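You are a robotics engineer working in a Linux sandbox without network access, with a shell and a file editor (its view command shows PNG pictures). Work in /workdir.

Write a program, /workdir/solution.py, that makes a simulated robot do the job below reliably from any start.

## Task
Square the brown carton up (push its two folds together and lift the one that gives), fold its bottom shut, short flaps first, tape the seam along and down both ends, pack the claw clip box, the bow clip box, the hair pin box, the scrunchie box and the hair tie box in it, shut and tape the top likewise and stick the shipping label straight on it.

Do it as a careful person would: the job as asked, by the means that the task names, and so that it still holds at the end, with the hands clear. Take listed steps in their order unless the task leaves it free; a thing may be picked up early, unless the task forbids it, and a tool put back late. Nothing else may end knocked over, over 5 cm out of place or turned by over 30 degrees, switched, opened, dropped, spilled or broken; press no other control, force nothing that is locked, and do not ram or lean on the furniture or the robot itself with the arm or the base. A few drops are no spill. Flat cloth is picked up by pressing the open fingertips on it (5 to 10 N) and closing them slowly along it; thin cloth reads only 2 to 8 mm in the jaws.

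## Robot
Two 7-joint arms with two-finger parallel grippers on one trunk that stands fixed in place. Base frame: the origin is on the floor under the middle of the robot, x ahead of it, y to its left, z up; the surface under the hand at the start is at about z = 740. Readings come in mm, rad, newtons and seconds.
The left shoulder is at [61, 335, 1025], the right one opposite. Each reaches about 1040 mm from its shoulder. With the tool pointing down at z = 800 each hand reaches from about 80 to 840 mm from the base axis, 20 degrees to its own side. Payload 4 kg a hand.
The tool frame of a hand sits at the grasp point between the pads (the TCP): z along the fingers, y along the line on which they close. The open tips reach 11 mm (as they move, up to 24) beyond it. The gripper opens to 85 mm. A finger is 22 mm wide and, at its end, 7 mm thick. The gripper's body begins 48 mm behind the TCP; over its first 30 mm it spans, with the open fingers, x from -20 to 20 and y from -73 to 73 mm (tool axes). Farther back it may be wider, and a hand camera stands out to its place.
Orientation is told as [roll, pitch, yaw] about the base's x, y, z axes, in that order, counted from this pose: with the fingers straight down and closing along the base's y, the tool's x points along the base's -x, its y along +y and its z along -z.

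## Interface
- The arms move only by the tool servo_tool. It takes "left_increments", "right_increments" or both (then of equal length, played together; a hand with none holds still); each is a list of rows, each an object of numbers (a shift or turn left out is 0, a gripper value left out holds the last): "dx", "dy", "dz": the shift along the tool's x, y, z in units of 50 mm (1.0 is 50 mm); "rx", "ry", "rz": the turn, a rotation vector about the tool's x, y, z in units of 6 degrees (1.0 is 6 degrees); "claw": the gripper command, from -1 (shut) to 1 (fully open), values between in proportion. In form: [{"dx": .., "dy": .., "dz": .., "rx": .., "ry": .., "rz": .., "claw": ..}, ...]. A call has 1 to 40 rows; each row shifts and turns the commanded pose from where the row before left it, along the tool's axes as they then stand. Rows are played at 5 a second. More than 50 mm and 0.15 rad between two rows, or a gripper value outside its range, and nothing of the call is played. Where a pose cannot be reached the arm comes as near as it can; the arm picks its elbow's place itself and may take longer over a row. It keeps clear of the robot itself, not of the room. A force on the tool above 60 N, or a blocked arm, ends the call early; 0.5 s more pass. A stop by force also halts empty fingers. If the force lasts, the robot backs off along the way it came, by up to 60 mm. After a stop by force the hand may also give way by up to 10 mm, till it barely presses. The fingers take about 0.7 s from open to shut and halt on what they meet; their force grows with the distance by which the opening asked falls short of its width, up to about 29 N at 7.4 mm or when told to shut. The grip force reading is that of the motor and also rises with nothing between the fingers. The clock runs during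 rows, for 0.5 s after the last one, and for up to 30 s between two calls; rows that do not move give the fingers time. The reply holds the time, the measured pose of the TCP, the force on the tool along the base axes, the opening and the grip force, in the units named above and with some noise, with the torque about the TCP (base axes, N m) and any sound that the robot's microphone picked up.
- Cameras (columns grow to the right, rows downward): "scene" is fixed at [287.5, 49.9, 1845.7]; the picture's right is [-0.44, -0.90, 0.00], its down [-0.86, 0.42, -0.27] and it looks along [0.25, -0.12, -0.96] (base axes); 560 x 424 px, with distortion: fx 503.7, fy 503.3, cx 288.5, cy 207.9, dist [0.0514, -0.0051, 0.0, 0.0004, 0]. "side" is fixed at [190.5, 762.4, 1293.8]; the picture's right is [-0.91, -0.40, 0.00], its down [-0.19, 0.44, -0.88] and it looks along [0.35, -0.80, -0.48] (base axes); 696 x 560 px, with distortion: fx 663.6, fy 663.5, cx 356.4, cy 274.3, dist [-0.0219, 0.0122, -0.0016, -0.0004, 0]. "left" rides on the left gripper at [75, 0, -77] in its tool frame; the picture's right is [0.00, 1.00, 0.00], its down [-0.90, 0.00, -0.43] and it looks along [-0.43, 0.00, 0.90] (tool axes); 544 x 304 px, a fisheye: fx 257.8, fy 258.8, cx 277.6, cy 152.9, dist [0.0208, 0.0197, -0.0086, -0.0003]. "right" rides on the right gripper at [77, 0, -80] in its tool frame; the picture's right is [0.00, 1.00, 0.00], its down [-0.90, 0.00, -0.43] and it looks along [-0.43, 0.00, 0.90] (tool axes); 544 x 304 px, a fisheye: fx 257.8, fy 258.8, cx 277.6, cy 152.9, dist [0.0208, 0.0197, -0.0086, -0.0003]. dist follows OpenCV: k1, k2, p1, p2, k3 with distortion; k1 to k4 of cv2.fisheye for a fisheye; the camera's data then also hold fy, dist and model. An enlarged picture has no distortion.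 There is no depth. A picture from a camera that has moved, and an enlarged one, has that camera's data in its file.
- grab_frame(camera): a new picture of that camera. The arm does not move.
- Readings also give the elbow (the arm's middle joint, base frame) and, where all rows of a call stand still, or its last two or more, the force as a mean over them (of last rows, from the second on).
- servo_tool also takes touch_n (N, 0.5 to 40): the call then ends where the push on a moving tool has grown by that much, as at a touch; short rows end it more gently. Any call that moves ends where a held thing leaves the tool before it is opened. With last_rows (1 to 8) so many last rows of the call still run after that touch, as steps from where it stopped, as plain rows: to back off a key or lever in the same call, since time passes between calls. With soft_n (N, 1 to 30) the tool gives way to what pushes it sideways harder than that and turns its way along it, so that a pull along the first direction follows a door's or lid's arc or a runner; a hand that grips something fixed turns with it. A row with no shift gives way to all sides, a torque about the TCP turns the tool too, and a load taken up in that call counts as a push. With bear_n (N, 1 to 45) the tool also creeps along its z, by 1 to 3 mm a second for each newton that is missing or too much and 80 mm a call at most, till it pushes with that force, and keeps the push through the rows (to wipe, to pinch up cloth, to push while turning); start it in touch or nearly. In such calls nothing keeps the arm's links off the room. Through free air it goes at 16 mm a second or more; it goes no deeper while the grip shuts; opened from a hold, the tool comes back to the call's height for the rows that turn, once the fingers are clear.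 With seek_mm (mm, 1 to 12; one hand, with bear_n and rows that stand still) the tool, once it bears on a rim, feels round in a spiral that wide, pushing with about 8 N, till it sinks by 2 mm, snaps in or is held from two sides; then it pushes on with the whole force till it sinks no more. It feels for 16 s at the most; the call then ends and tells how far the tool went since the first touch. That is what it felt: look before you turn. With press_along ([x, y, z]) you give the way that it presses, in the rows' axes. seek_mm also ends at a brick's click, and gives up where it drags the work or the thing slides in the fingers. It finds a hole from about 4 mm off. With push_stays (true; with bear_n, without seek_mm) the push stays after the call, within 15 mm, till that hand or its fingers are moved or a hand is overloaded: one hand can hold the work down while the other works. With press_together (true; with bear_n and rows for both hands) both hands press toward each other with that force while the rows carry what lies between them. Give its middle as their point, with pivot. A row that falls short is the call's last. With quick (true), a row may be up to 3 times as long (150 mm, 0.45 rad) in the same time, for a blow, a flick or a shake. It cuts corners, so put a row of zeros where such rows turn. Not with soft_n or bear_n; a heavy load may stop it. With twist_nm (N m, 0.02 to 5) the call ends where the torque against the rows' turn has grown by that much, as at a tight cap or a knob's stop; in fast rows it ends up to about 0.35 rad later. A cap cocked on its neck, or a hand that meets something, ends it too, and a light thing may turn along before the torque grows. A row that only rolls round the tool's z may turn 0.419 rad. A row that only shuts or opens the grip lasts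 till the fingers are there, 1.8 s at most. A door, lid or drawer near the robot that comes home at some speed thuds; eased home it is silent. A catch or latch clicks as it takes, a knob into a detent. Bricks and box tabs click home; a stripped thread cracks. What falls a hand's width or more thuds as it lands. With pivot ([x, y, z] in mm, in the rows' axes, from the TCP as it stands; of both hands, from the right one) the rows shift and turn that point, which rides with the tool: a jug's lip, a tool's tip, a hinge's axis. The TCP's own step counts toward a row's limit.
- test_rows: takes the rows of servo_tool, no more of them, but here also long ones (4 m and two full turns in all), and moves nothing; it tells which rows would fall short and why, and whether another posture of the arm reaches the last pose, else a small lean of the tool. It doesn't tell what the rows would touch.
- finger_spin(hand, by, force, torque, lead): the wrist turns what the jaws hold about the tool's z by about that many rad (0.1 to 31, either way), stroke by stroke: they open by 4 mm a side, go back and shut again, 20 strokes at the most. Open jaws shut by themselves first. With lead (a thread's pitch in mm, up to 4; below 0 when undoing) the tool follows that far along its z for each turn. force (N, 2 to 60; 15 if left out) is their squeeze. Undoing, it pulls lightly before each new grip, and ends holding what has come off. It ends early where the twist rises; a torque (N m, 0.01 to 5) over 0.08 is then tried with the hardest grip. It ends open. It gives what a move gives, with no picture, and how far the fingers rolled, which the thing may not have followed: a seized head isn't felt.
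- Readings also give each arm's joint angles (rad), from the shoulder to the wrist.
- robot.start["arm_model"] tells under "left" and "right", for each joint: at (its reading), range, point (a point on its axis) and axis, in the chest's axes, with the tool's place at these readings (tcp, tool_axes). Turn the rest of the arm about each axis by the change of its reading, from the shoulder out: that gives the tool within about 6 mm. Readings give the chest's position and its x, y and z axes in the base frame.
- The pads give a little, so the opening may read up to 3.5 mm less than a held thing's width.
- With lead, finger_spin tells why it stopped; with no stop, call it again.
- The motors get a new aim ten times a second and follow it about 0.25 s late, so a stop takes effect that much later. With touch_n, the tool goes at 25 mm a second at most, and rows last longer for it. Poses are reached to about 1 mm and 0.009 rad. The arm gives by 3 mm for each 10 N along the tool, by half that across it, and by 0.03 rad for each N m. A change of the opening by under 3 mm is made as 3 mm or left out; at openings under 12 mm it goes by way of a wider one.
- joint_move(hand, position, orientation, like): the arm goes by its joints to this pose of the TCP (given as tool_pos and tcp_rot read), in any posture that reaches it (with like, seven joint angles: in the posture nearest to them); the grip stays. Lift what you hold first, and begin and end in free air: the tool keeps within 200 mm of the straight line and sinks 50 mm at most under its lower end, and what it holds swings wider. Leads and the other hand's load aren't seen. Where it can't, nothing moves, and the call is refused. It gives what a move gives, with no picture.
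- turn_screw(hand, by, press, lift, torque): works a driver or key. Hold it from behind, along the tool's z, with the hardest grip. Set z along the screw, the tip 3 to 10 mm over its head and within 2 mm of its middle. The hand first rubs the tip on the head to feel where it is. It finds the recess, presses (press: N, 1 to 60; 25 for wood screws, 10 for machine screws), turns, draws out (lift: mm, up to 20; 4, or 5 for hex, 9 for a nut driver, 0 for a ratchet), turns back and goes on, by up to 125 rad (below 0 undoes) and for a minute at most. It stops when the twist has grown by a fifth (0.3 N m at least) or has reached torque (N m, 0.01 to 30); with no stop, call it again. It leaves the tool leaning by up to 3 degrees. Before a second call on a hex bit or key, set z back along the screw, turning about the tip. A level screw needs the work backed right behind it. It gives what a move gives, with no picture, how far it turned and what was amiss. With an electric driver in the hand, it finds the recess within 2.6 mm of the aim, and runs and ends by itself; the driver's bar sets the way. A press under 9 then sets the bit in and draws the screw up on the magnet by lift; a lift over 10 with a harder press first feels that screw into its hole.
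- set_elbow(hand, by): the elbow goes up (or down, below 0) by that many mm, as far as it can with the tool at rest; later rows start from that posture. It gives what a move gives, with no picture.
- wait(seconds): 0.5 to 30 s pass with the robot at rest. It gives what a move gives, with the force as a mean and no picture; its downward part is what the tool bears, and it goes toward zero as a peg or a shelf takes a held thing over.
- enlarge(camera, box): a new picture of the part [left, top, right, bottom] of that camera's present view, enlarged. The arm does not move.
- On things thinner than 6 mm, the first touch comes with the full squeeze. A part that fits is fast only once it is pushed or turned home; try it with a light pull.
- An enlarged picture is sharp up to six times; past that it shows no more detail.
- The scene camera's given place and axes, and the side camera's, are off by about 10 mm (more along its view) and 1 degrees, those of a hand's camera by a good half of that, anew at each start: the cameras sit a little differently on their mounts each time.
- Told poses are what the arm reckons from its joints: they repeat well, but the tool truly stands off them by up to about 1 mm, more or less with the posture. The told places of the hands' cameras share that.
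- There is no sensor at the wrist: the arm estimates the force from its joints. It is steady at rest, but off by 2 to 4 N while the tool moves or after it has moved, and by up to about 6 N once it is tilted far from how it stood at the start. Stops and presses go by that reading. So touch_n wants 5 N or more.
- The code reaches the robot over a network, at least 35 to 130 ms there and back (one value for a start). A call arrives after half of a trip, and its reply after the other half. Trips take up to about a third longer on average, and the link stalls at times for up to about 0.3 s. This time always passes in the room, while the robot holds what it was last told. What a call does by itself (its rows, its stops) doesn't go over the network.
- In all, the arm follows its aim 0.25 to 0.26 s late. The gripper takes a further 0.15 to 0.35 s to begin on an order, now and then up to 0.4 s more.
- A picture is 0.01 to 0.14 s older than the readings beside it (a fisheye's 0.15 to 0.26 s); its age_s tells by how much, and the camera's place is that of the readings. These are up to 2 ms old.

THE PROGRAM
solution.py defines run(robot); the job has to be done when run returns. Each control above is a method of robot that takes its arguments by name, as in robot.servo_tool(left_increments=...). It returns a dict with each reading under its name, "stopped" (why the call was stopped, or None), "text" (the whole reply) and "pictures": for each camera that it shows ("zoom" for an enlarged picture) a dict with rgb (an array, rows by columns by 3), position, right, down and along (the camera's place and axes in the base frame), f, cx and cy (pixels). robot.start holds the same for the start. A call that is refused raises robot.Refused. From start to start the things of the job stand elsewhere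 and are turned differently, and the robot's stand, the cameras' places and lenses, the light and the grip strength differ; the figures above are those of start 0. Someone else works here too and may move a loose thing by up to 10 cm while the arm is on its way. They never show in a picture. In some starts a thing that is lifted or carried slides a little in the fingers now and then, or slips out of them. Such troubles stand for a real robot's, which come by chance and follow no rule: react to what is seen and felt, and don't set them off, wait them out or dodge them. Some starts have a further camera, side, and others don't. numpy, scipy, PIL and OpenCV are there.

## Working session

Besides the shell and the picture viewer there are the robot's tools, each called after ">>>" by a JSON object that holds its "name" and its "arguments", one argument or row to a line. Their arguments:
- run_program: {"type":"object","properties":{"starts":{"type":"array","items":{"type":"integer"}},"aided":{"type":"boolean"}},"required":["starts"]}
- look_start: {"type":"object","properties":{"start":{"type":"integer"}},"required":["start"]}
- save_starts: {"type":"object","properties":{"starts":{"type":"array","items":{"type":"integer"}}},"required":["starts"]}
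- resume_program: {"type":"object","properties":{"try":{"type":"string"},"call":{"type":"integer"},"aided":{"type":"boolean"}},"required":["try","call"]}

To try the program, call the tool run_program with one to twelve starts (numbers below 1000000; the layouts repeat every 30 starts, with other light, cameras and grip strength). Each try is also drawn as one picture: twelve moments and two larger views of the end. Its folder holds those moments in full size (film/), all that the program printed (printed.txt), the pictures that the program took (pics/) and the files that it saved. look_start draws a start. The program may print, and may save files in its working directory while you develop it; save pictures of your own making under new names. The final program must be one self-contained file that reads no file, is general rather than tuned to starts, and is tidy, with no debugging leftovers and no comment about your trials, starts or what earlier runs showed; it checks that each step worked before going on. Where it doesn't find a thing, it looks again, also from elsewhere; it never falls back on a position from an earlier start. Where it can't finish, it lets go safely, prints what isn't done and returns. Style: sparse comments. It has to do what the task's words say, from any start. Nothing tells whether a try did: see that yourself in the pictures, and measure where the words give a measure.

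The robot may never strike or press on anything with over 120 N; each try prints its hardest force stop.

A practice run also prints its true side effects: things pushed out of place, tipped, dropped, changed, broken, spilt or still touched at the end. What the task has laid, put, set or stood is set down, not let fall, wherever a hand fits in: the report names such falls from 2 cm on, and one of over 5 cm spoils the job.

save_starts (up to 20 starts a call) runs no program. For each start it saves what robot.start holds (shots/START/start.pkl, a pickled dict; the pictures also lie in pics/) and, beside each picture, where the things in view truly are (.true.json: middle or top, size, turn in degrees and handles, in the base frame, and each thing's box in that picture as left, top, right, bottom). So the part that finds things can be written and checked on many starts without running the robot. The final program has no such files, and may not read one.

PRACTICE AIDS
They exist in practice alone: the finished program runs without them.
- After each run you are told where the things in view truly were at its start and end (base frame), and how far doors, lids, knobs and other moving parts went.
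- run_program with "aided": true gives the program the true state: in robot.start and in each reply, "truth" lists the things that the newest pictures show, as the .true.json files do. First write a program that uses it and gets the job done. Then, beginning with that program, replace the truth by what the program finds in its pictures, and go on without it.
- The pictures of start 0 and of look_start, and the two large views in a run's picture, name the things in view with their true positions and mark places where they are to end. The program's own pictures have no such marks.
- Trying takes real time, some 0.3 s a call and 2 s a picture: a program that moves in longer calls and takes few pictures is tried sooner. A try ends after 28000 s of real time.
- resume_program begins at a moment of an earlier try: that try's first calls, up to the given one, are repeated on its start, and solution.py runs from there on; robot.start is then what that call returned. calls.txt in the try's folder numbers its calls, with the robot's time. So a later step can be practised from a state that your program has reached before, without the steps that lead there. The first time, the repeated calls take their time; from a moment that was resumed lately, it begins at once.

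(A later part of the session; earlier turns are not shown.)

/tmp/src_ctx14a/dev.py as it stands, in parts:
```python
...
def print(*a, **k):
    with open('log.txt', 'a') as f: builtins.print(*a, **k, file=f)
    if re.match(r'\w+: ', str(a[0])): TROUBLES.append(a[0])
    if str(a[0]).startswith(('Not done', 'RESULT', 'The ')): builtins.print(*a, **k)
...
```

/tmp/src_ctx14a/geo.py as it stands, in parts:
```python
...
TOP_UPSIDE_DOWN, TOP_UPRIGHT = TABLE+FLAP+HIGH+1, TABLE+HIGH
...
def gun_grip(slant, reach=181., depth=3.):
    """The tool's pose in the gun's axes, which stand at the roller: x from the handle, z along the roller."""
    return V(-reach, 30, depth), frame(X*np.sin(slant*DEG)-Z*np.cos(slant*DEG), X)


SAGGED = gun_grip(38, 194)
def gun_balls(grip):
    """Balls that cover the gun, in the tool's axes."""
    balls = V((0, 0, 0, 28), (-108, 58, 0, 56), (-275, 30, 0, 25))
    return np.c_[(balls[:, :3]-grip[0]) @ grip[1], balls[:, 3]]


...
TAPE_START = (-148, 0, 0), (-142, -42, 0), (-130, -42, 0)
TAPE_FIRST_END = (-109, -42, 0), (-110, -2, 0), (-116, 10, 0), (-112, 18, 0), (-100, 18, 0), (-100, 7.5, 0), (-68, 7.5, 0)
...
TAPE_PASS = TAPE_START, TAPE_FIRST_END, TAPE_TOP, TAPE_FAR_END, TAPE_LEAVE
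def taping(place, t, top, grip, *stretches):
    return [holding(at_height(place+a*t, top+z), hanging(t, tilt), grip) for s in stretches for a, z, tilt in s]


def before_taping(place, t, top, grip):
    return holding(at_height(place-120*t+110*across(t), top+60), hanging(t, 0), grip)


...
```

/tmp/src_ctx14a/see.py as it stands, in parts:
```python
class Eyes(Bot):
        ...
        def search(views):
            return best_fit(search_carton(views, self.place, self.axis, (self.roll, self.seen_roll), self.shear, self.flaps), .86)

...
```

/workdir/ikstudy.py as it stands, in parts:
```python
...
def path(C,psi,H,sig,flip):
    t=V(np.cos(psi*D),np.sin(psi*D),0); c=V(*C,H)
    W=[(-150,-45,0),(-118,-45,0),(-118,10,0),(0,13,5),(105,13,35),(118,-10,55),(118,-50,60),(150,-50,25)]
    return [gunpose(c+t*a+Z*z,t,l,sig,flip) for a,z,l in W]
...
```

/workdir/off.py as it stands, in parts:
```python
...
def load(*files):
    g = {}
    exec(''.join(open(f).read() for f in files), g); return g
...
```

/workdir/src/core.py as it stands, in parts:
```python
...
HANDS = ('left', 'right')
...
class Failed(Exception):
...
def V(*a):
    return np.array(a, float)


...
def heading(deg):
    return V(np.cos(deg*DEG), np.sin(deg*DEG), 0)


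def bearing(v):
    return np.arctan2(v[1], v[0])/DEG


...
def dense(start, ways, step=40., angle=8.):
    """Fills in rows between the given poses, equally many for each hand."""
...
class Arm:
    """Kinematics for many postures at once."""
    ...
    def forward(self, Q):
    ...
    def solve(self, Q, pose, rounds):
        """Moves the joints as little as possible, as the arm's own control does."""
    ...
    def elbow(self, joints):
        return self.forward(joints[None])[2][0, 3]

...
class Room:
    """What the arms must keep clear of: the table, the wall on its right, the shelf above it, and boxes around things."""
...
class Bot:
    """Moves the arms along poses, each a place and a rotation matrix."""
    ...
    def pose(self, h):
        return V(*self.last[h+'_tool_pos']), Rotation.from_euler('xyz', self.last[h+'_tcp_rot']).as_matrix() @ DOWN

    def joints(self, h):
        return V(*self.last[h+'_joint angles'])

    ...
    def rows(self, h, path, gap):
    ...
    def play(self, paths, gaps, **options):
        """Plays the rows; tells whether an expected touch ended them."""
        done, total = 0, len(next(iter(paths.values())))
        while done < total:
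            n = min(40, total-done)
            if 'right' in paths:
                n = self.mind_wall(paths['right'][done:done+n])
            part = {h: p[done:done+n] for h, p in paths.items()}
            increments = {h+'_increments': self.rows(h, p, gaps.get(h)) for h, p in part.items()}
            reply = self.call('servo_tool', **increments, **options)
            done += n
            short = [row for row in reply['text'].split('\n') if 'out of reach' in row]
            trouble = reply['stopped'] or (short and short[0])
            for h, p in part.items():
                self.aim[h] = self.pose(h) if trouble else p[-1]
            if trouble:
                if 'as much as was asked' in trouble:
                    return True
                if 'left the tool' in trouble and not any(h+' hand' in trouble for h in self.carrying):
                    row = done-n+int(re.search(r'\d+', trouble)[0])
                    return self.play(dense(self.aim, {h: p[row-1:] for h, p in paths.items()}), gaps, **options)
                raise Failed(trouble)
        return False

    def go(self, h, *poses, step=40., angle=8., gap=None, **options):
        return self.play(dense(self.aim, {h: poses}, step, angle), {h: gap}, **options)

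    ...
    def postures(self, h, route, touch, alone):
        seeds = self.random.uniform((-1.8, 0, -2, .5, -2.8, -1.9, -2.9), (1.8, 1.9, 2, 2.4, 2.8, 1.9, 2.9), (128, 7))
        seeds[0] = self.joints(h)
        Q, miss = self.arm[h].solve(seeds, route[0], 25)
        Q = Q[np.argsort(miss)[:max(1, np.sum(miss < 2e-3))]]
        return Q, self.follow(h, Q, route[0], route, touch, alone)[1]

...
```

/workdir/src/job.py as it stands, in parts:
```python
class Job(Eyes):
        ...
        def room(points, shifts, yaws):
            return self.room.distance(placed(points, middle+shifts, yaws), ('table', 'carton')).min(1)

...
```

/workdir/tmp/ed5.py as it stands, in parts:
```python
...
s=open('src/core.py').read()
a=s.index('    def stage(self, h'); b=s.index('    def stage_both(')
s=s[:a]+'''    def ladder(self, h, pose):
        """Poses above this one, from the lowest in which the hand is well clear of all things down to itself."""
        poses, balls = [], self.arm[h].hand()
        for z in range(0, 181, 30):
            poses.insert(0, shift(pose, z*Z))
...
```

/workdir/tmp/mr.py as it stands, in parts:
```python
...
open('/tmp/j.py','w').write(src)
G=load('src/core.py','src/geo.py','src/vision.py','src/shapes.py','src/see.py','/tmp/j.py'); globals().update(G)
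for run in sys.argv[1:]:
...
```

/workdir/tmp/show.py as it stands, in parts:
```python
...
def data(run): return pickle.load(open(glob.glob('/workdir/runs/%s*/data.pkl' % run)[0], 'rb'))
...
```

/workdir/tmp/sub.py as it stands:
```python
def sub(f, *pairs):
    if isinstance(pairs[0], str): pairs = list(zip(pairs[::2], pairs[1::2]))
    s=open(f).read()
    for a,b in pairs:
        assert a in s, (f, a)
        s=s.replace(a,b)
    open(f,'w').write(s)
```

>>> {"name": "resume_program", "arguments": {
  "try": "086_start207",
  "call": 285,
  "aided": false
}}

```text
start 207: the program ran to its end; ended at 572 s after 15 calls; force stops 0; side effects: ct gun is still touched; picture: runs/088_start207/film.png
truly, at the start (base frame, mm): brown carton middle [395.0, -72.0, 742.0], turned -80.0 degrees; claw clip box middle [360.0, -456.0, 761.0], turned 13.0 degrees; brown carton inside top [355.0, -79.0, 818.0], turned -80.0 degrees; bow clip box middle [456.0, -439.0, 757.0], turned 8.0 degrees; hair pin box middle [369.0, -523.0, 754.0], turned 9.0 degrees; scrunchie box middle [482.0, -540.0, 761.0], turned 15.0 degrees; hair tie box middle [383.0, -586.0, 758.0], turned 12.0 degrees; shipping label middle [436.0, 317.0, 815.0], turned -117.0 degrees; brown carton left top flap middle [468.0, -29.0, 748.0], turned to 0.0 degrees (shut 90.0, open 0.0); brown carton front top flap middle [477.0, -59.0, 742.0], turned to 0.0 degrees (shut 90.0, open 0.0); brown carton left wall middle [390.0, -43.0, 748.0], turned to 2.0 degrees (shut 90.0, open 0.0); white order tray middle [419.0, -511.0, 747.0], turned 11.0 degrees; brown carton back top flap middle [502.0, -206.0, 751.0], turned to 0.0 degrees (shut 90.0, open 0.0); brown carton back wall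 middle [419.0, -220.0, 751.0], turned to 178.0 degrees (shut 90.0, open 0.0); brown carton left bottom flap middle [311.0, -56.0, 748.0], turned to 0.0 degrees (shut 90.0, open 0.0); brown carton front bottom flap middle [312.0, -86.0, 742.0], turned to 0.0 degrees (shut 90.0, open 0.0)
truly, at the end (base frame, mm): brown carton middle [394.0, -112.0, 861.0], turned -118.0 degrees; claw clip box middle [360.0, -456.0, 761.0], turned 13.0 degrees; brown carton inside top [461.0, -148.0, 901.0], turned -118.0 degrees; bow clip box middle [456.0, -439.0, 757.0], turned 8.0 degrees; hair pin box middle [369.0, -523.0, 754.0], turned 9.0 degrees; scrunchie box middle [482.0, -540.0, 761.0], turned 15.0 degrees; hair tie box middle [383.0, -586.0, 758.0], turned 12.0 degrees; shipping label middle [436.0, 317.0, 815.0], turned -117.0 degrees; brown carton left bottom flap middle [492.0, -89.0, 902.0], turned to 92.1 degrees (shut 90.0, open 0.0); brown carton front bottom flap middle [427.0, -130.0, 907.0], turned to 90.3 degrees (shut 90.0, open 0.0); blue tape gun middle [405.0, -255.0, 1062.0], turned 148.0 degrees; brown carton back bottom flap middle [493.0, -171.0, 907.0], turned to 90.5 degrees (shut 90.0, open 0.0); brown carton left wall middle [511.0, -56.0, 861.0], turned to 88.1 degrees (shut 90.0, open 0.0); brown carton right bottom flap middle [429.0, -212.0, 899.0], turned to 96.5 degrees (shut 90.0, open 0.0); brown carton back wall middle [527.0, -189.0, 861.0], turned to 91.9 degrees (shut 90.0, open 0.0); brown carton right wall middle [410.0, -244.0, 861.0], turned to 88.1 degrees (shut 90.0, open 0.0)
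truly, parts that move: brown carton left top flap turns from 90 (shut) to 0 (open) degrees: 0 at the start, 0 to 0 on the way, -0 at the end; brown carton front top flap turns from 90 (shut) to 0 (open) degrees: 0 at the start, 0 to 0.8 on the way, 0.8 at the end; brown carton left wall turns from 90 (shut) to 0 (open) degrees: 2 at the start, 2 to 88.1 on the way, 88.1 at the end; brown carton back top flap turns from 90 (shut) to 0 (open) degrees: 0 at the start, 0 to 0 on the way, 0 at the end; brown carton back wall turns from 90 (shut) to 0 (open) degrees: 178 at the start, 91.9 to 178 on the way, 91.9 at the end; brown carton left bottom flap turns from 90 (shut) to 0 (open) degrees: 0 at the start, 0 to 92.2 on the way, 92.1 at the end; brown carton front bottom flap turns from 90 (shut) to 0 (open) degrees: 0 at the start, 0 to 90.3 on the way, 90.3 at the end; brown carton back bottom flap turns from 90 (shut) to 0 (open) degrees: 52 at the start, 52 to 90.5 on the way, 90.5 at the end
start  left z 1116.4 F 1.6
lift stopped in row 4 (right hand): the held thing left the tool; the commanded pose is now the measured one left z 1116.3 F -6.2
lift more  left z 1116.3 F -6.3
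press  left z 1116.1 F 0.5
set_elbow  left z 1116.1 F 0.9
joint_move  left z 1116.0 F 1.0
touch stopped in row 15 (right hand): the force on the tool changed by as much as was asked; the commanded pose now lies on the row's line, as far along as  left z 1116.1 F -5.3
up  left z 1116.1 F -5.2
```

```bash
cd /workdir && cat > tmp/e.py <<'EOF'
from sub import sub
sub('src/core.py', '''            for h, p in part.items():
                self.aim[h] = self.pose(h) if trouble else p[-1]
            if trouble:
                if 'as much as was asked' in trouble:
                    return True
                if 'left the tool' in trouble and not any(h+' hand' in trouble for h in self.carrying):
                    row = done-n+int(re.search(r'\\d+', trouble)[0])
                    return self.play(dense(self.aim, {h: p[row-1:] for h, p in paths.items()}), gaps, **options)
                raise Failed(trouble)
        return False
''', '''            if not trouble:
                self.aim.update({h: p[-1] for h, p in part.items()})
                continue
            # A stop takes the push out of both arms.
            idle = {h: self.aim[h] for h in HANDS if h not in paths}
            self.aim = {h: self.pose(h) for h in HANDS}
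            if 'as much as was asked' in trouble:
                return True
            if 'left the tool' not in trouble or any(h+' hand' in trouble for h in self.carrying):
                raise Failed(trouble)
            for h, aim in idle.items():
                self.go(h, aim)
            row = done-n+int(re.search(r'\\d+', trouble)[0])
            return self.play(dense(self.aim, {h: p[row-1:] for h, p in paths.items()}), gaps, **options)
        return False
''')
EOF
PYTHONPATH=tmp python3 tmp/e.py; sed -n '/^#15/,/^#16/p' runs/086_start188/log.txt | cut -c1-250 | grep -v "see_carton\|confirm\|see_gun" | head -44; sed -n '/^#1 /,/^#2/p' runs/086_start186/log.txt | cut -c1-200
```

```text
#15 tape the top t=1403
    jm l [423. 284. 970.] [-1.3  0.2 -1.6  2.2  0.5  0.5 -0.6]
    jm l [431. 283. 912.] [-0.8  0.4 -1.3  2.2  1.   0.6 -1.1]
take_gun t=1434 l[3,-1,-3] r[0,1,-1] bbf=90 btf=49 bw=92 lbf=90 ltf=90 lw=88 | c[539,-52,787] y-141 t90
    jm l [ 466.  238. 1293.] [-0.8 -0.2 -0.8  1.4 -0.1  1.3 -1.5]
    jm l [ 302.   -4. 1149.] [-0.2 -0.5 -0.7  2.1 -0.9  0.7 -2.3]
    see_grip @102 40.1 [-191.    30.    -1.3] gap 22.0 true 39.6 190.3 0.5 []
hold_seam t=1457 l[0,-3,-3] r[-1,0,9] btf=90 bw=92 fbf=90 ftf=90 lbf=90 ltf=90 lw=88 | c[539,-52,787] y-141 t90
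    see_grip @104 40.3 [-191.1   30.    -1.8] gap 22.0 true 39.2 190.4 0.3 []
run_tape t=1464 l[-2,-4,-3] r[-1,0,10] btf=90 bw=92 fbf=90 ftf=90 lbf=90 ltf=90 lw=88 | c[539,-52,787] y-141 t90
tape_seam: left hand out of reach, approached as far as the arm can: row 4 (row 4: joint 3, 7 at its end (1 is at the shoulder); short by 6.0 mm and 0.017 rad)
    jm l [ 493.   90. 1174.] [-0.7 -0.1 -1.1  1.8 -0.   0.6 -1.7]
    jm l [427. 283. 962.] [-1.   0.4 -1.6  2.2  0.9  0.8 -1. ]
put_gun_back t=1505 l[1,-2,1] r[-1,1,-1] bbf=90 btf=53 bw=92 lbf=90 ltf=90 lw=88 | c[539,-52,787] y-141 t90
take_gun t=1537 l[1,1,-6] r[0,0,-1] bbf=90 btf=53 bw=92 lbf=90 ltf=90 lw=88 | c[539,-52,787] y-141 t90
    jm l [ 410.   -8. 1166.] [-0.4 -0.3 -1.   1.9 -0.3  0.4 -1.6]
    jm l [ 301.   -4. 1119.] [-0.  -0.4 -0.6  2.2 -0.9  0.5 -2.3]
    see_grip @108 39.9 [-192.4   30.    -0.9] gap 22.0 true 39.0 191.9 0.8 []
hold_seam t=1553 l[0,-2,-3] r[1,0,0] btf=53 bw=92 ftf=53 ltf=90 rbf=90 rtf=94 rw=88 | c[539,-52,787] y-141 t90
run_tape t=1553 l[0,-2,-3] r[1,0,0] btf=53 bw=92 ftf=53 ltf=90 rbf=90 rtf=94 rw=88 | c[539,-52,787] y-141 t90
tape_seam: the right arm has no clear way
    jm l [ 513.  131. 1156.] [-0.5 -0.1 -0.8  1.9 -0.3  0.5 -1.5]
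    jm l [427. 283. 962.] [-0.9  0.2 -1.2  2.2  0.4  0.6 -0.6]
put_gun_back t=1584 l[1,0,0] r[0,0,0] bbf=90 btf=53 bw=92 lbf=90 ltf=90 lw=88 | c[539,-52,787] y-141 t90
    jm l [ 444.   59. 1207.] [-1.3  0.5 -2.2  2.   1.   0.5  0.2]
    jm l [ 469.  155. 1024.] [-1.   0.4 -1.7  2.1  0.9  0.5 -0.4]
    jm l [428. 283. 912.] [-0.7  0.3 -1.1  2.3  0.8  0.5 -1. ]
    jm l [449. 278. 921.] [-0.7  0.3 -1.1  2.2  0.8  0.5 -1. ]
    jm l [428. 283. 912.] [-0.7  0.3 -1.1  2.3  0.9  0.5 -1. ]
take_gun t=1626 l[2,-2,-4] r[1,-1,-2] bbf=90 btf=53 bw=92 lbf=90 ltf=90 lw=88 | c[539,-52,787] y-141 t90
    jm l [ 500.  238. 1090.] [-0.9 -0.1 -1.1  1.9  0.   0.7 -1.1]
    jm l [ 529.  152. 1287.] [-0.8 -0.3 -0.9  1.7 -0.4  0.7 -1.6]
    jm l [ 301.   -4. 1119.] [-0.1 -0.4 -0.7  2.2 -1.   0.5 -2.2]
    see_grip @112 40.2 [-193.3   30.    -1.8] gap 22.0 true 39.4 192.2 0.2 []
hold_seam t=1648 l[-1,-4,-3] r[0,0,9] btf=90 bw=92 fbf=90 ftf=89 lbf=90 ltf=90 lw=88 | c[539,-52,787] y-141 t90
    see_grip @114 40.5 [-193.1   30.    -2.3] gap 22.0 true 39.5 192.2 0.3 []
run_tape t=1656 l[-3,-4,-3] r[0,0,9] btf=90 bw=92 fbf=90 ftf=90 lbf=90 ltf=90 lw=88 | c[539,-52,787] y-141 t90
tape_seam: left hand out of reach, approached as far as the arm can: row 4 (row 4: joint 3, 7 at its end (1 is at the shoulder); short by 6.0 mm and 0.017 rad)
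    jm l [ 351.  -25. 1113.] [-0.5 -0.3 -1.2  2.  -0.3  0.6 -1.9]
    jm l [ 423.   10. 1153.] [-0.6 -0.2 -1.4  1.8  0.2  0.7 -1.4]
    REFUSED joint_move left it found no way there; nothing moved [427. 283. 962.] [-1.   0.4 -1.5  2.2  0.8  0.8 -0.9] from [ 422.   10. 1153.] [-0.6 -0.2 -1.4  1.8  0.2  0.7 -1.4]
    jm l [ 467.  163. 1064.] [-0.8  0.  -1.4  2.   0.4  0.7 -1.2]
    jm l [427. 283. 962.] [-1.   0.3 -1.4  2.2  0.7  0.7 -0.8]
put_gun_back t=1699 l[1,0,0] r[0,1,0] bbf=90 btf=53 bw=92 lbf=90 ltf=90 lw=88 | c[539,-52,787] y-141 t90
#1 square the carton up t=87
    jm r [ 565. -104. 1252.] [ 0.3 -0.1  0.1  1.8  2.1 -0.4 -0.8]
    jm r [ 566. -324. 1368.] [ 0.  -0.3 -0.1  1.9  1.5  0.2 -0.5]
    jm r [ 555. -461. 1224.] [-0.5  0.  -0.5  1.7  0.8  0.9 -0.3]
    jm r [ 430. -400. 1110.] [-0.9  0.3 -1.   1.5  0.2  1.5 -0. ]
    see_carton @12 roll 0 [494,-63] yaw -62 shear 2 flaps [0,0,-4,-1] err [-1,0] 0.1 true 2 [0,0,0,0] [98]
    confirm carton [3,-1,0] 0.98
    see_carton @15 roll 0 [471,-99] yaw -90 shear 1 flaps [0,0,-5,-2] err [-1,-1] 0.0 true 2 [0,0,0,0] [98]
    confirm carton [3,-1,0] 0.98
    STOP stopped in row 24 (right hand): the force on the tool passed its limit at 60 N ( t=165 [-1.7, 0.1, -1.4] [0.8, -1.9, 0.4]
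push_folds t=165 l[-2,0,-1] r[1,-2,0] bw=98 lw=82 rw=82 | c[472,-40,742] y-90 t0
square_up t=165 l[-2,0,-1] r[1,-2,0] bw=98 lw=82 rw=82 | c[472,-40,742] y-90 t0
square_up: stopped in row 24 (right hand): the force on the tool passed its limit at 60 N (the readings are from after the stop); the commanded pose is now the measured one
    see_carton @18 roll 0 [473,-68] yaw -90 shear 32 flaps [1,-1,7,4] err [0,-1] -0.2 true 32 [0,0,0,0] [96]
    confirm carton [2,-2,0] 0.96
set_creases t=239 l[-1,-2,0] r[0,0,0] bw=92 lw=88 rw=88 | c[474,-4,742] y-90 t0
    see_carton @20 roll 0 [472,-6] yaw -90 shear 88 flaps [0,1,10,4] err [-2,0] -0.1 true 88 [0,0,0,0] [93]
square_up t=243 l[-2,-1,0] r[0,-1,0] bw=92 lw=88 rw=88 | c[474,-4,742] y-90 t0
#2 turn it bottom up t=243
```

```bash
cd /workdir && cat > tmp/k9.py <<'EOF'
import sys; sys.path[:0]=['tmp','.']
from vt import *
S=pickle.load(open('runs/086_start188/states.pkl','rb')); d=pickle.loads(S[15][1]); a=Arm.__new__(Arm); a.__dict__.update(d['arm']['left'])
print(a.low.round(2).tolist(), a.high.round(2).tolist())
np.set_printoptions(precision=2)
D=data('086_start188')
for i in (104,114,119,124,125):
    me=D[i]['me']; print(i, D[i]['tag'], D[i]['t'], D[i]['pose'][0].round(), 'wall', d['room']['wall'], me['place'], bearing(-me['axis']))
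EOF
python3 tmp/k9.py; grep -n " 146[0-9]\.\| 145[6-9]\." runs/086_start188/calls.txt; grep " 1[56][0-9]\." runs/086_start186/calls.txt | tr '\n' '|'; sed -n '/^#15/,/^#16/p' runs/086_start188/log.txt | grep "jm l\|see_grip" | tail -7
```

```text
[-3.05, -2.2, -3.05, 0.03, -3.05, -2.04, -3.05] [3.05, 2.2, 3.05, 2.53, 3.05, 2.04, 3.05]
104 see_grip 1458.3 [ 301.   -5. 1089.] wall -593.0 [489.26   4.47 740.  ] 39.65136889677467
114 see_grip 1649.4 [ 301.   -4. 1089.] wall -593.0 [489.01   4.64 740.  ] 39.636128327315916
119 confirm_carton 1756.2 [536.  43. 935.] wall -593.0 [489.07   4.72 740.  ] 39.58061650734952
124 see_grip 1858.8 [ 302.   -4. 1090.] wall -593.0 [489.06   5.   740.  ] 39.60818731567233
125 confirm_carton 1863.5 [536.  43. 935.] wall -593.0 [489.06   5.   740.  ] 39.60818731567233
731:731 1457.2 s servo_tool
732:732 1458.3 s wait
733:733 1458.4 s grab_frame
734:734 1462.8 s servo_tool
735:735 1464.5 s servo_tool
736:736 1466.3 s wait
737:737 1467.9 s servo_tool
88 150.4 s servo_tool|89 154.6 s servo_tool|90 159.2 s servo_tool|91 164.6 s servo_tool|92 166.2 s wait|93 168.3 s servo_tool|94 169.9 s servo_tool|    jm l [ 484.  252. 1128.] [-0.9  0.9 -2.2  1.9 -1.9 -1.6  1.1]
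    jm l [ 481.  240. 1295.] [-0.9  0.8 -2.5  1.6 -1.9 -1.7  0.6]
    jm l [ 451.  133. 1257.] [-0.8  0.8 -2.4  1.8 -1.8 -1.5 -0.1]
    jm l [ 388.   46. 1197.] [-0.6  0.7 -2.3  2.  -1.8 -1.3 -0.7]
    jm l [ 301.   -4. 1119.] [-0.5  0.7 -2.3  2.2 -1.7 -1.1 -1.4]
    see_grip @124 39.9 [-194.1   30.    -0.9] gap 22.0 true 38.9 193.0 1.0 []
    see_grip @126 39.9 [-194.    30.    -0.9] gap 22.0 true 39.3 193.0 0.7 []
```

```bash
cd /workdir && cat src/core.py src/geo.py > solution.py && cat >> solution.py <<'EOF'
import pickle
def run(robot):
    start = dict(robot.start); np.set_printoptions(precision=2, suppress=True, linewidth=200)
    class B(Bot):
        def __init__(s): s.robot, s.last = robot, start; s.aim = {h: s.pose(h) for h in HANDS}
        def call(s, name, **a):
            r = getattr(robot, name)(**a); s.last = r; return r
    b = B(); arm = Arm.__new__(Arm); arm.__dict__.update(pickle.loads(ARM))
    path = dense(b.aim, {'left': taping(V(489.26, 4.47, 740), heading(39.65), TOP_UPRIGHT, gun_grip(40.3, 191.1, -1.8), TAPE_START, TAPE_FIRST_END[:1])}, 15, 8)['left']
    Q = b.joints('left')[None]; print(Q[0], b.last['left_elbow'])
    for k in range(0, len(path), 2):
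        r = b.call('servo_tool', left_increments=b.rows('left', path[k:k+2], None)); b.aim['left'] = path[k:k+2][-1]
        for p in path[k:k+2]: Q = arm.solve(Q, p, 3)[0]
        print(k, b.joints('left'), Q[0], np.round(r['left_elbow']), arm.elbow(Q[0]).round(), 'reach' in r['text'])
EOF
python3 - <<'EOF'
import pickle
S=pickle.load(open('/workdir/runs/086_start188/states.pkl','rb')); d=pickle.loads(S[15][1])
open('/workdir/solution.py','a').write('ARM = %r\n' % pickle.dumps(d['arm']['left']))
EOF
```

```text
(no output)
```

>>> {"name": "resume_program", "arguments": {
  "try": "086_start188",
  "call": 733,
  "aided": false
}}

```text
start 188: the program ran to its end; ended at 1468 s after 8 calls; force stops 0; side effects: ct carton back top is still touched; ct carton front top is still touched; ct gun is still touched; picture: runs/089_start188/film.png
truly, at the start (base frame, mm): claw clip box middle [478.0, -246.0, 761.0], turned -33.0 degrees; brown carton inside top [508.0, 113.0, 818.0], turned -104.0 degrees; bow clip box middle [557.0, -304.0, 757.0], turned -38.0 degrees; hair pin box middle [436.0, -300.0, 754.0], turned -37.0 degrees; scrunchie box middle [503.0, -392.0, 761.0], turned -31.0 degrees; hair tie box middle [401.0, -353.0, 758.0], turned -34.0 degrees; shipping label middle [541.0, 439.0, 815.0], turned -91.0 degrees; white order tray middle [479.0, -328.0, 747.0], turned -35.0 degrees; brown carton left wall middle [554.0, 132.0, 748.0], turned to 2.0 degrees (shut 90.0, open 0.0); brown carton left bottom flap middle [476.0, 152.0, 748.0], turned to 0.0 degrees (shut 90.0, open 0.0); brown carton front bottom flap middle [465.0, 123.0, 742.0], turned to 0.0 degrees (shut 90.0, open 0.0); brown carton left top flap middle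 [631.0, 113.0, 748.0], turned to 0.0 degrees (shut 90.0, open 0.0); blue tape gun middle [474.0, 300.0, 769.0], turned -1.0 degrees; brown carton front top flap middle [628.0, 82.0, 742.0], turned to 0.0 degrees (shut 90.0, open 0.0); brown carton back wall middle [510.0, -42.0, 751.0], turned to 178.0 degrees (shut 90.0, open 0.0); brown carton back bottom flap middle [428.0, -22.0, 751.0], turned to 0.0 degrees (shut 90.0, open 0.0)
truly, at the end (base frame, mm): brown carton middle [539.0, -52.0, 787.0], turned -141.0 degrees; claw clip box middle [506.0, -19.0, 760.0], turned 129.0 degrees; brown carton inside top [491.0, 7.0, 748.0], turned -141.0 degrees; bow clip box middle [508.0, -21.0, 790.0], turned 129.0 degrees; hair pin box middle [463.0, 34.0, 757.0], turned -141.0 degrees; scrunchie box middle [460.0, 36.0, 784.0], turned -141.0 degrees; hair tie box middle [490.0, 0.0, 817.0], turned 129.0 degrees; shipping label middle [541.0, 439.0, 815.0], turned -91.0 degrees; brown carton left top flap middle [543.0, 48.0, 829.0], turned to 89.8 degrees (shut 90.0, open 0.0); brown carton front top flap middle [515.0, -23.0, 833.0], turned to 90.0 degrees (shut 90.0, open 0.0); blue tape gun middle [359.0, -106.0, 936.0], turned 115.0 degrees; brown carton back top flap middle [463.0, 34.0, 833.0], turned to 90.0 degrees (shut 90.0, open 0.0); brown carton left wall middle [572.0, 73.0, 787.0], turned to 88.2 degrees (shut 90.0, open 0.0); brown carton left bottom flap middle [543.0, 48.0, 745.0], turned to 89.7 degrees (shut 90.0, open 0.0); brown carton back wall middle [439.0, 64.0, 787.0], turned to 91.8 degrees (shut 90.0, open 0.0); brown carton front bottom flap middle [515.0, -23.0, 742.0], turned to 90.0 degrees (shut 90.0, open 0.0)
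truly, parts that move: brown carton left wall turns from 90 (shut) to 0 (open) degrees: 2 at the start, 2 to 91.1 on the way, 88.2 at the end; brown carton left bottom flap turns from 90 (shut) to 0 (open) degrees: 0 at the start, 0 to 144.1 on the way, 89.7 at the end; brown carton front bottom flap turns from 90 (shut) to 0 (open) degrees: 0 at the start, 0 to 90.2 on the way, 90 at the end; brown carton left top flap turns from 90 (shut) to 0 (open) degrees: 0 at the start, 0 to 148.4 on the way, 89.8 at the end; brown carton front top flap turns from 90 (shut) to 0 (open) degrees: 0 at the start, -59.9 to 90 on the way, 90 at the end; brown carton back wall turns from 90 (shut) to 0 (open) degrees: 178 at the start, 47.4 to 178 on the way, 91.8 at the end; brown carton back bottom flap turns from 90 (shut) to 0 (open) degrees: 0 at the start, 0 to 90.3 on the way, 90.1 at the end; brown carton back top flap turns from 90 (shut) to 0 (open) degrees: 0 at the start, -48.9 to 90 on the way, 90 at the end
[-0.06 -0.38 -0.73  2.31 -1.14  0.38 -2.09] [-98.9, 327.8, 1413.9]
0 [-0.1  -0.26 -0.89  2.29 -1.16  0.23 -2.09] [-0.11 -0.26 -0.9   2.29 -1.15  0.23 -2.1 ] [ -51.  327. 1431.] [ -53.  325. 1430.] False
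2 [-0.3  -0.13 -1.2   2.26 -1.08  0.07 -2.17] [-0.33 -0.14 -1.22  2.25 -1.06  0.09 -2.19] [  -1.  321. 1441.] [  -4.  318. 1441.] False
4 [-1.31 -0.07 -2.24  2.22 -1.06 -0.01 -2.16] [-1.18 -0.08 -2.1   2.21 -1.06  0.01 -2.17] [  36.  302. 1444.] [  30.  298. 1444.] False
6 [-2.03 -0.12 -2.99  2.19 -0.88 -0.06 -2.33] [-1.88 -0.12 -2.84  2.18 -1.04 -0.04 -2.18] [  66.  277. 1443.] [  59.  274. 1442.] False
8 [-2.11 -0.18 -3.08  2.2  -0.5  -0.12 -2.71] [-2.18 -0.17 -3.05  2.2  -0.7  -0.13 -2.51] [  84.  254. 1438.] [  86.  261. 1440.] False
10 [-2.13 -0.25 -3.08  2.24 -0.19 -0.23 -3.01] [-2.17 -0.24 -3.05  2.25 -0.3  -0.22 -2.9 ] [  99.  232. 1433.] [ 101.  238. 1434.] False
12 [-2.13 -0.24 -3.05  2.24 -0.13 -0.22 -3.06] [-2.26 -0.23 -3.05  2.25 -0.03 -0.21 -3.05] [  99.  234. 1433.] [ 108.  243. 1434.] True
14 [-2.18 -0.24 -3.08  2.24 -0.09 -0.21 -3.08] [-2.33 -0.22 -3.05  2.26  0.04 -0.2  -3.05] [ 102.  237. 1433.] [ 112.  250. 1435.] False
```

```bash
cd /workdir && cat sim.py && cat exp/h5.py
```

```text
"""Kinematic dry run of the job on the 30 layouts: python3 sim.py [layouts]"""
import sys, os; os.environ['OMP_NUM_THREADS'] = '1'
from off import *
import numpy as np, io, contextlib, traceback
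A = pickle.load(open('/workdir/tmp/layouts.pkl', 'rb'))
def go(k):
    S = None
    if isinstance(k, str):
        import glob
        r, n = k.split(':'); d = glob.glob(f'/workdir/runs/{r}*')[0]; S = pickle.loads(pickle.load(open(d+'/states.pkl', 'rb'))[int(n)][1]); k = int(d.split('start')[1]) % 30
    open('/tmp/job%d.py' % k, 'w').write(open('src/job.py').read().replace('span() < flat-4', 'True'))
    G = load('src/core.py', 'src/geo.py', 'src/vision.py', 'src/shapes.py', 'src/see.py', 'src/see_sim.py', '/tmp/job%d.py' % k, 'src/explain.py'); globals().update(G)
    G.update(TRUTH=A[k], LAYOUT=A[k]['edges'], REAL=False, SAG=int(os.environ.get('SAG', 0)))
    OUT = []; log = []; where = ['']
    class Sim(Fake):
        def __init__(s):
            super().__init__(k); s.arm = {h: Arm(s.start, h) for h in HANDS}; s.q = {h: V(*s.start[h+'_joint angles']) for h in HANDS}
            b = Bot(s); s.cmd = dict(b.aim); s.gaps = dict(left=85, right=85); s.n = 0; s.jumps = 0
        def reply(s, text=''):
            s.n += 1; r = dict(text=text+'\nheard: rip snap', stopped=None, pictures=dict(left=0, right=0))
            for h in HANDS:
                p, R = s.cmd[h]; r.update({h+'_tool_pos': p, h+'_tcp_rot': Rotation.from_matrix(R @ DOWN.T).as_euler('xyz'), h+'_joint angles': s.q[h], h+'_finger_gap': s.gaps[h], h+'_wrist_force': Z*0})
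            return r
        def servo_tool(s, **a):
            for h in HANDS:
                for row in a.get(h+'_increments', ()):
                    p, R = s.cmd[h]; d = V(row['dx'], row['dy'], row['dz'])*50; w = V(row['rx'], row['ry'], row['rz'])*6*DEG
                    assert norm(d) < 50 and norm(w) < .15
                    s.cmd[h] = p+R @ d, R @ Rotation.from_rotvec(w).as_matrix(); Q, miss = s.arm[h].solve(s.q[h][None], s.cmd[h], 3); s.q[h] = Q[0]
                    if 'claw' in row: s.gaps[h] = (row['claw']+1)*42.5+3 if row['claw'] > -1 else 22
                    if miss[0] > .006:
                        if not any(l[0] == 'MISS' and l[1] == where[0].split('/')[-1] for l in log): log.append(('MISS', where[0].split('/')[-1], h[0], '%.3f' % miss[0], [f.line[:50] for f in traceback.extract_stack() if f.name == 'run_tape'], [f.lineno for f in traceback.extract_stack() if f.name == 'run_tape'], s.q[h].round(1), (s.cmd[h][0]-J.place).round()))
                        continue
                    B, r = s.arm[h].balls(Q); m = min((J.room.distance(B[0, :5])-r[:5]).min(), (J.room.distance(B[0, 5:7], ('carton',))-r[5:7]).min())
                    o = HANDS[h == 'left']; B2, r2 = s.arm[o].balls(s.q[o][None]); dd = norm(B[0][:, None]-B2[0])-r[:, None]-r2; dd[7:, 7:] += 25
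                    if dd.min() < -12 and 'park270' not in where[0].split('/')[-1]:
                        old = [l for l in log if l[0] == 'ARMS' and l[1] == where[0].split('/')[-1]]
                        if not old or old[0][2] > dd.min():
                            for l in old: log.remove(l)
                            log.append(('ARMS', where[0].split('/')[-1], int(dd.min()), h[0], *np.unravel_index(dd.argmin(), dd.shape), [f.name for f in traceback.extract_stack()][-7:-4], s.cmd['left'][0].astype(int), s.cmd['right'][0].astype(int)))
                    if m < -3 and not any(l[0] == 'HIT' and l[1] == where[0].split('/')[-1] for l in log): log.append(('HIT', where[0].split('/')[-1], h[0], int(m)))
            return s.reply()
        def joint_move(s, hand, position, orientation, like):
            if len(J.arm[hand].load) and like[5]*s.q[hand][5] < 0: log.append(('FLIP', where[0].split('/')[-1], '%.1f' % s.q[hand][5], '%.1f' % like[5]))
            s.q[hand] = V(*like); s.cmd[hand] = V(*position), Rotation.from_euler('xyz', orientation).as_matrix() @ DOWN; s.jumps += 1; return s.reply()
        def set_elbow(s, hand, by):
            arm = s.arm[hand]; q = s.q[hand][None]
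            for _ in range(25):
                c = [arm.solve(q+d*V(0, 0, .05, 0, 0, 0, 0), s.cmd[hand], 3) for d in (1, -1)]
                c = [x[0] for x in c if x[1][0] < 1e-3]+[q]; q = max(c, key=lambda Q: arm.balls(Q)[0][0, 1, 2])
            s.q[hand] = q[0]; return s.reply()
        def wait(s, seconds): return s.reply()
        def grab_frame(s, camera): return s.reply()
    st = Bot.stage
    def stage(self, h, *a, **kw):
        where[0] = '/'.join(f.name for f in traceback.extract_stack()[:-1] if f.name not in ('attempt', 'work', 'go', '<module>', 'worker', 'mapstar', 'stage', 'stage_both', '<listcomp>') and f.filename == '<string>')+str(self.roll)
        why = lambda: explain(self, h, a[0], a[2] if len(a) > 2 else ('carton',), kw.get('alone', len(a) > 3 and a[3]))
        w = where[0]
        try: m = st(self, h, *a, **kw)
        except Failed:
            if sum(f.name == 'stage' for f in traceback.extract_stack()) > 1: raise
            log.append(('/'.join(w.split('/')[-2:]), h[0], 'X', why())); Q, m = self.postures(h, a[0], ('carton',), True)
            self.jump(h, Q[m.argmax()]); return 0
        if m < int(os.environ.get('LIM', 8)): log.append((w.split('/')[-1], h[0], int(m), why()))
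        return m
    Bot.stage = stage
    def attempt(self, step, *args, times=1): return step(*args)
    Job.attempt = attempt
    s = Sim(); J = Job(s); end = 'ok'
    steps = J.steps()[:int(os.environ.get('LAST', 99))]
    if S:
        J.__dict__.update(S['job']); J.room.__dict__.update(S['room']); steps = J.steps()[int(n):int(n)+int(os.environ.get('N', 1))]; J.random = np.random.default_rng(int(os.environ.get('SEED', 0)))
        for h in HANDS: J.arm[h].__dict__.update(S['arm'][h]); s.arm[h].__dict__.update(S['arm'][h]); s.q[h] = J.joints(h); s.cmd[h] = J.aim[h]
    if os.environ.get('HOOK'): G.update(J=J, S=s, OUT=OUT); exec(open(os.environ['HOOK']).read(), G); steps = steps if S else J.steps()
    try: [step[1](*step[2:]) for step in steps]
    except Failed as e: end = 'FAIL %s' % e
    if OUT: return "%d %s %s %s" % (k, end, " ".join(OUT), " ".join(":".join(map(str, l)) for l in log))
    return '%2d %s calls %d jumps %d spot %s %s' % (k, end, s.n, s.jumps, str(J.work_place()[0][:2])+' %.0f' % bearing(J.work_place()[1]), ' '.join(':'.join(map(str, l)) for l in log))
if __name__ == '__main__':
    from multiprocessing import Pool
    with Pool(2) as p:
        for r in p.imap(go, [a if ':' in a else int(a) for a in sys.argv[1:]] or range(30)): print(r, flush=True)
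def steps():
    def prep(roll):
        J.spot, J.seam = J.work_place(); J.place, J.axis, J.roll, J.seen_roll, J.shear, J.flaps = J.spot, -J.seam, roll, roll, 89, V(90, 90, 50, 50); J.note_carton()
    return [(0, J.survey), (0, prep, 90), (0, J.tape_seam), (0, prep, 270), (0, J.tape_seam)]
J.steps = steps
```

```bash
cd /workdir && cat > tmp/k9.py <<'EOF'
import sys; sys.path[:0]=['tmp','.']
from vt import *
np.set_printoptions(precision=2)
S=pickle.load(open('runs/086_start188/states.pkl','rb')); d=pickle.loads(S[15][1])
b=Bot.__new__(Bot); b.__dict__.update(d['job']); b.room=Room(); b.room.__dict__.update(d['room']); b.arm={}
for h in HANDS: b.arm[h]=Arm.__new__(Arm); b.arm[h].__dict__.update(d['arm'][h])
arm=b.arm['left']; arm.load=gun_balls(SAGGED); arm.gap=22
def sigma(Q):
    p,R,P,A=arm.forward(Q); return np.linalg.svd(np.concatenate([np.cross(A,p[:,None]-P)/300,A],2),compute_uv=False)[:,-1]
where=V(489.26,4.47,740),heading(39.65),TOP_UPRIGHT
def trace(q,grip,step,ang):
    route=[before_taping(*where,grip)]+taping(*where,grip,*TAPE_PASS); Q=arm.solve(q[None],route[0],10)[0]; lo=9; lim=9; mx=0
    for pose in dense({0:route[0]},{0:route},step,ang)[0]:
        Q,miss=arm.solve(Q,pose,3); lo=min(lo,sigma(Q)[0]); lim=min(lim,np.minimum(Q-arm.low,arm.high-Q).min()); mx=max(mx,miss[0])
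    return 'sigma %.3f lim %.2f miss %.4f'%(lo,lim,mx)
for q in (V(-0.06,-0.38,-0.73,2.31,-1.14,0.38,-2.09),V(-0.2,-0.5,-0.7,2.1,-0.9,0.7,-2.3)):
  for grip in (SAGGED,gun_grip(40.3,191.1,-1.8)):
    print(trace(q,grip,50,10),'|',trace(q,grip,8,3))
for grip in (SAGGED,gun_grip(40.3,191.1,-1.8),gun_grip(43,191.1,-1.8),gun_grip(35,191.1,-1.8)):
    route=[before_taping(*where,grip)]+taping(*where,grip,*TAPE_PASS)
    Q,m=b.postures('left',route,('carton','gun'),True); print('--')
    for sign in (1,-1):
        for i in [i for i in np.argsort(-m) if Q[i,5]*sign>0][:2]: print(int(m[i]),Q[i],trace(Q[i],grip,8,3))
EOF
python3 tmp/k9.py
```

```text
sigma 0.071 lim 0.22 miss 0.0021 | sigma 0.007 lim 0.00 miss 1.2383
sigma 0.017 lim 0.00 miss 1.0016 | sigma 0.003 lim 0.00 miss 1.2487
sigma 0.071 lim 0.22 miss 0.0021 | sigma 0.007 lim 0.00 miss 1.2383
sigma 0.013 lim 0.00 miss 1.0016 | sigma 0.003 lim 0.00 miss 1.2487
--
13 [-0.72  0.49 -2.21  2.31  1.44  0.77  1.68] sigma 0.037 lim 0.22 miss 0.0003
13 [-0.07 -0.38 -0.73  2.31 -1.14  0.39 -2.08] sigma 0.007 lim 0.00 miss 1.2383
54 [-0.38  0.71 -2.2   2.31 -1.63 -1.16 -1.54] sigma 0.234 lim 0.22 miss 0.0000
54 [-0.37  0.73 -2.21  2.31 -1.63 -1.18 -1.54] sigma 0.242 lim 0.22 miss 0.0000
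--
15 [-0.76  0.45 -2.18  2.27  1.34  0.7   1.79] sigma 0.050 lim 0.00 miss 0.0592
15 [-0.76  0.45 -2.18  2.27  1.34  0.7   1.79] sigma 0.051 lim 0.00 miss 0.0592
64 [-0.35  0.72 -2.18  2.27 -1.67 -1.17 -1.49] sigma 0.257 lim 0.26 miss 0.0000
46 [-0.47  0.63 -2.16  2.27 -1.7  -1.01 -1.46] sigma 0.199 lim 0.26 miss 0.0000
--
22 [ 2.67  0.58  2.36  2.27 -1.16  0.83 -2.  ] sigma 0.179 lim 0.11 miss 0.0000
-77 [ 2.17  0.96  2.45  2.26 -1.35  1.49 -1.82] sigma 0.299 lim 0.00 miss 0.0090
69 [-0.29  0.77 -2.18  2.22 -1.71 -1.26 -1.44] sigma 0.274 lim 0.31 miss 0.0000
63 [-0.39  0.68 -2.16  2.22 -1.75 -1.12 -1.41] sigma 0.259 lim 0.31 miss 0.0000
--
13 [-0.53  0.59 -2.16  2.36  1.6   0.94  1.53] sigma 0.085 lim 0.00 miss 0.0398
12 [ 0.58 -0.25 -0.34  2.37 -0.42  0.05 -2.81] sigma 0.043 lim 0.16 miss 0.0006
42 [-0.27  0.79 -2.2   2.36 -1.52 -1.29 -1.63] sigma 0.246 lim 0.17 miss 0.0000
34 [-0.44  0.66 -2.17  2.36 -1.54 -1.05 -1.62] sigma 0.152 lim 0.17 miss 0.0000
```

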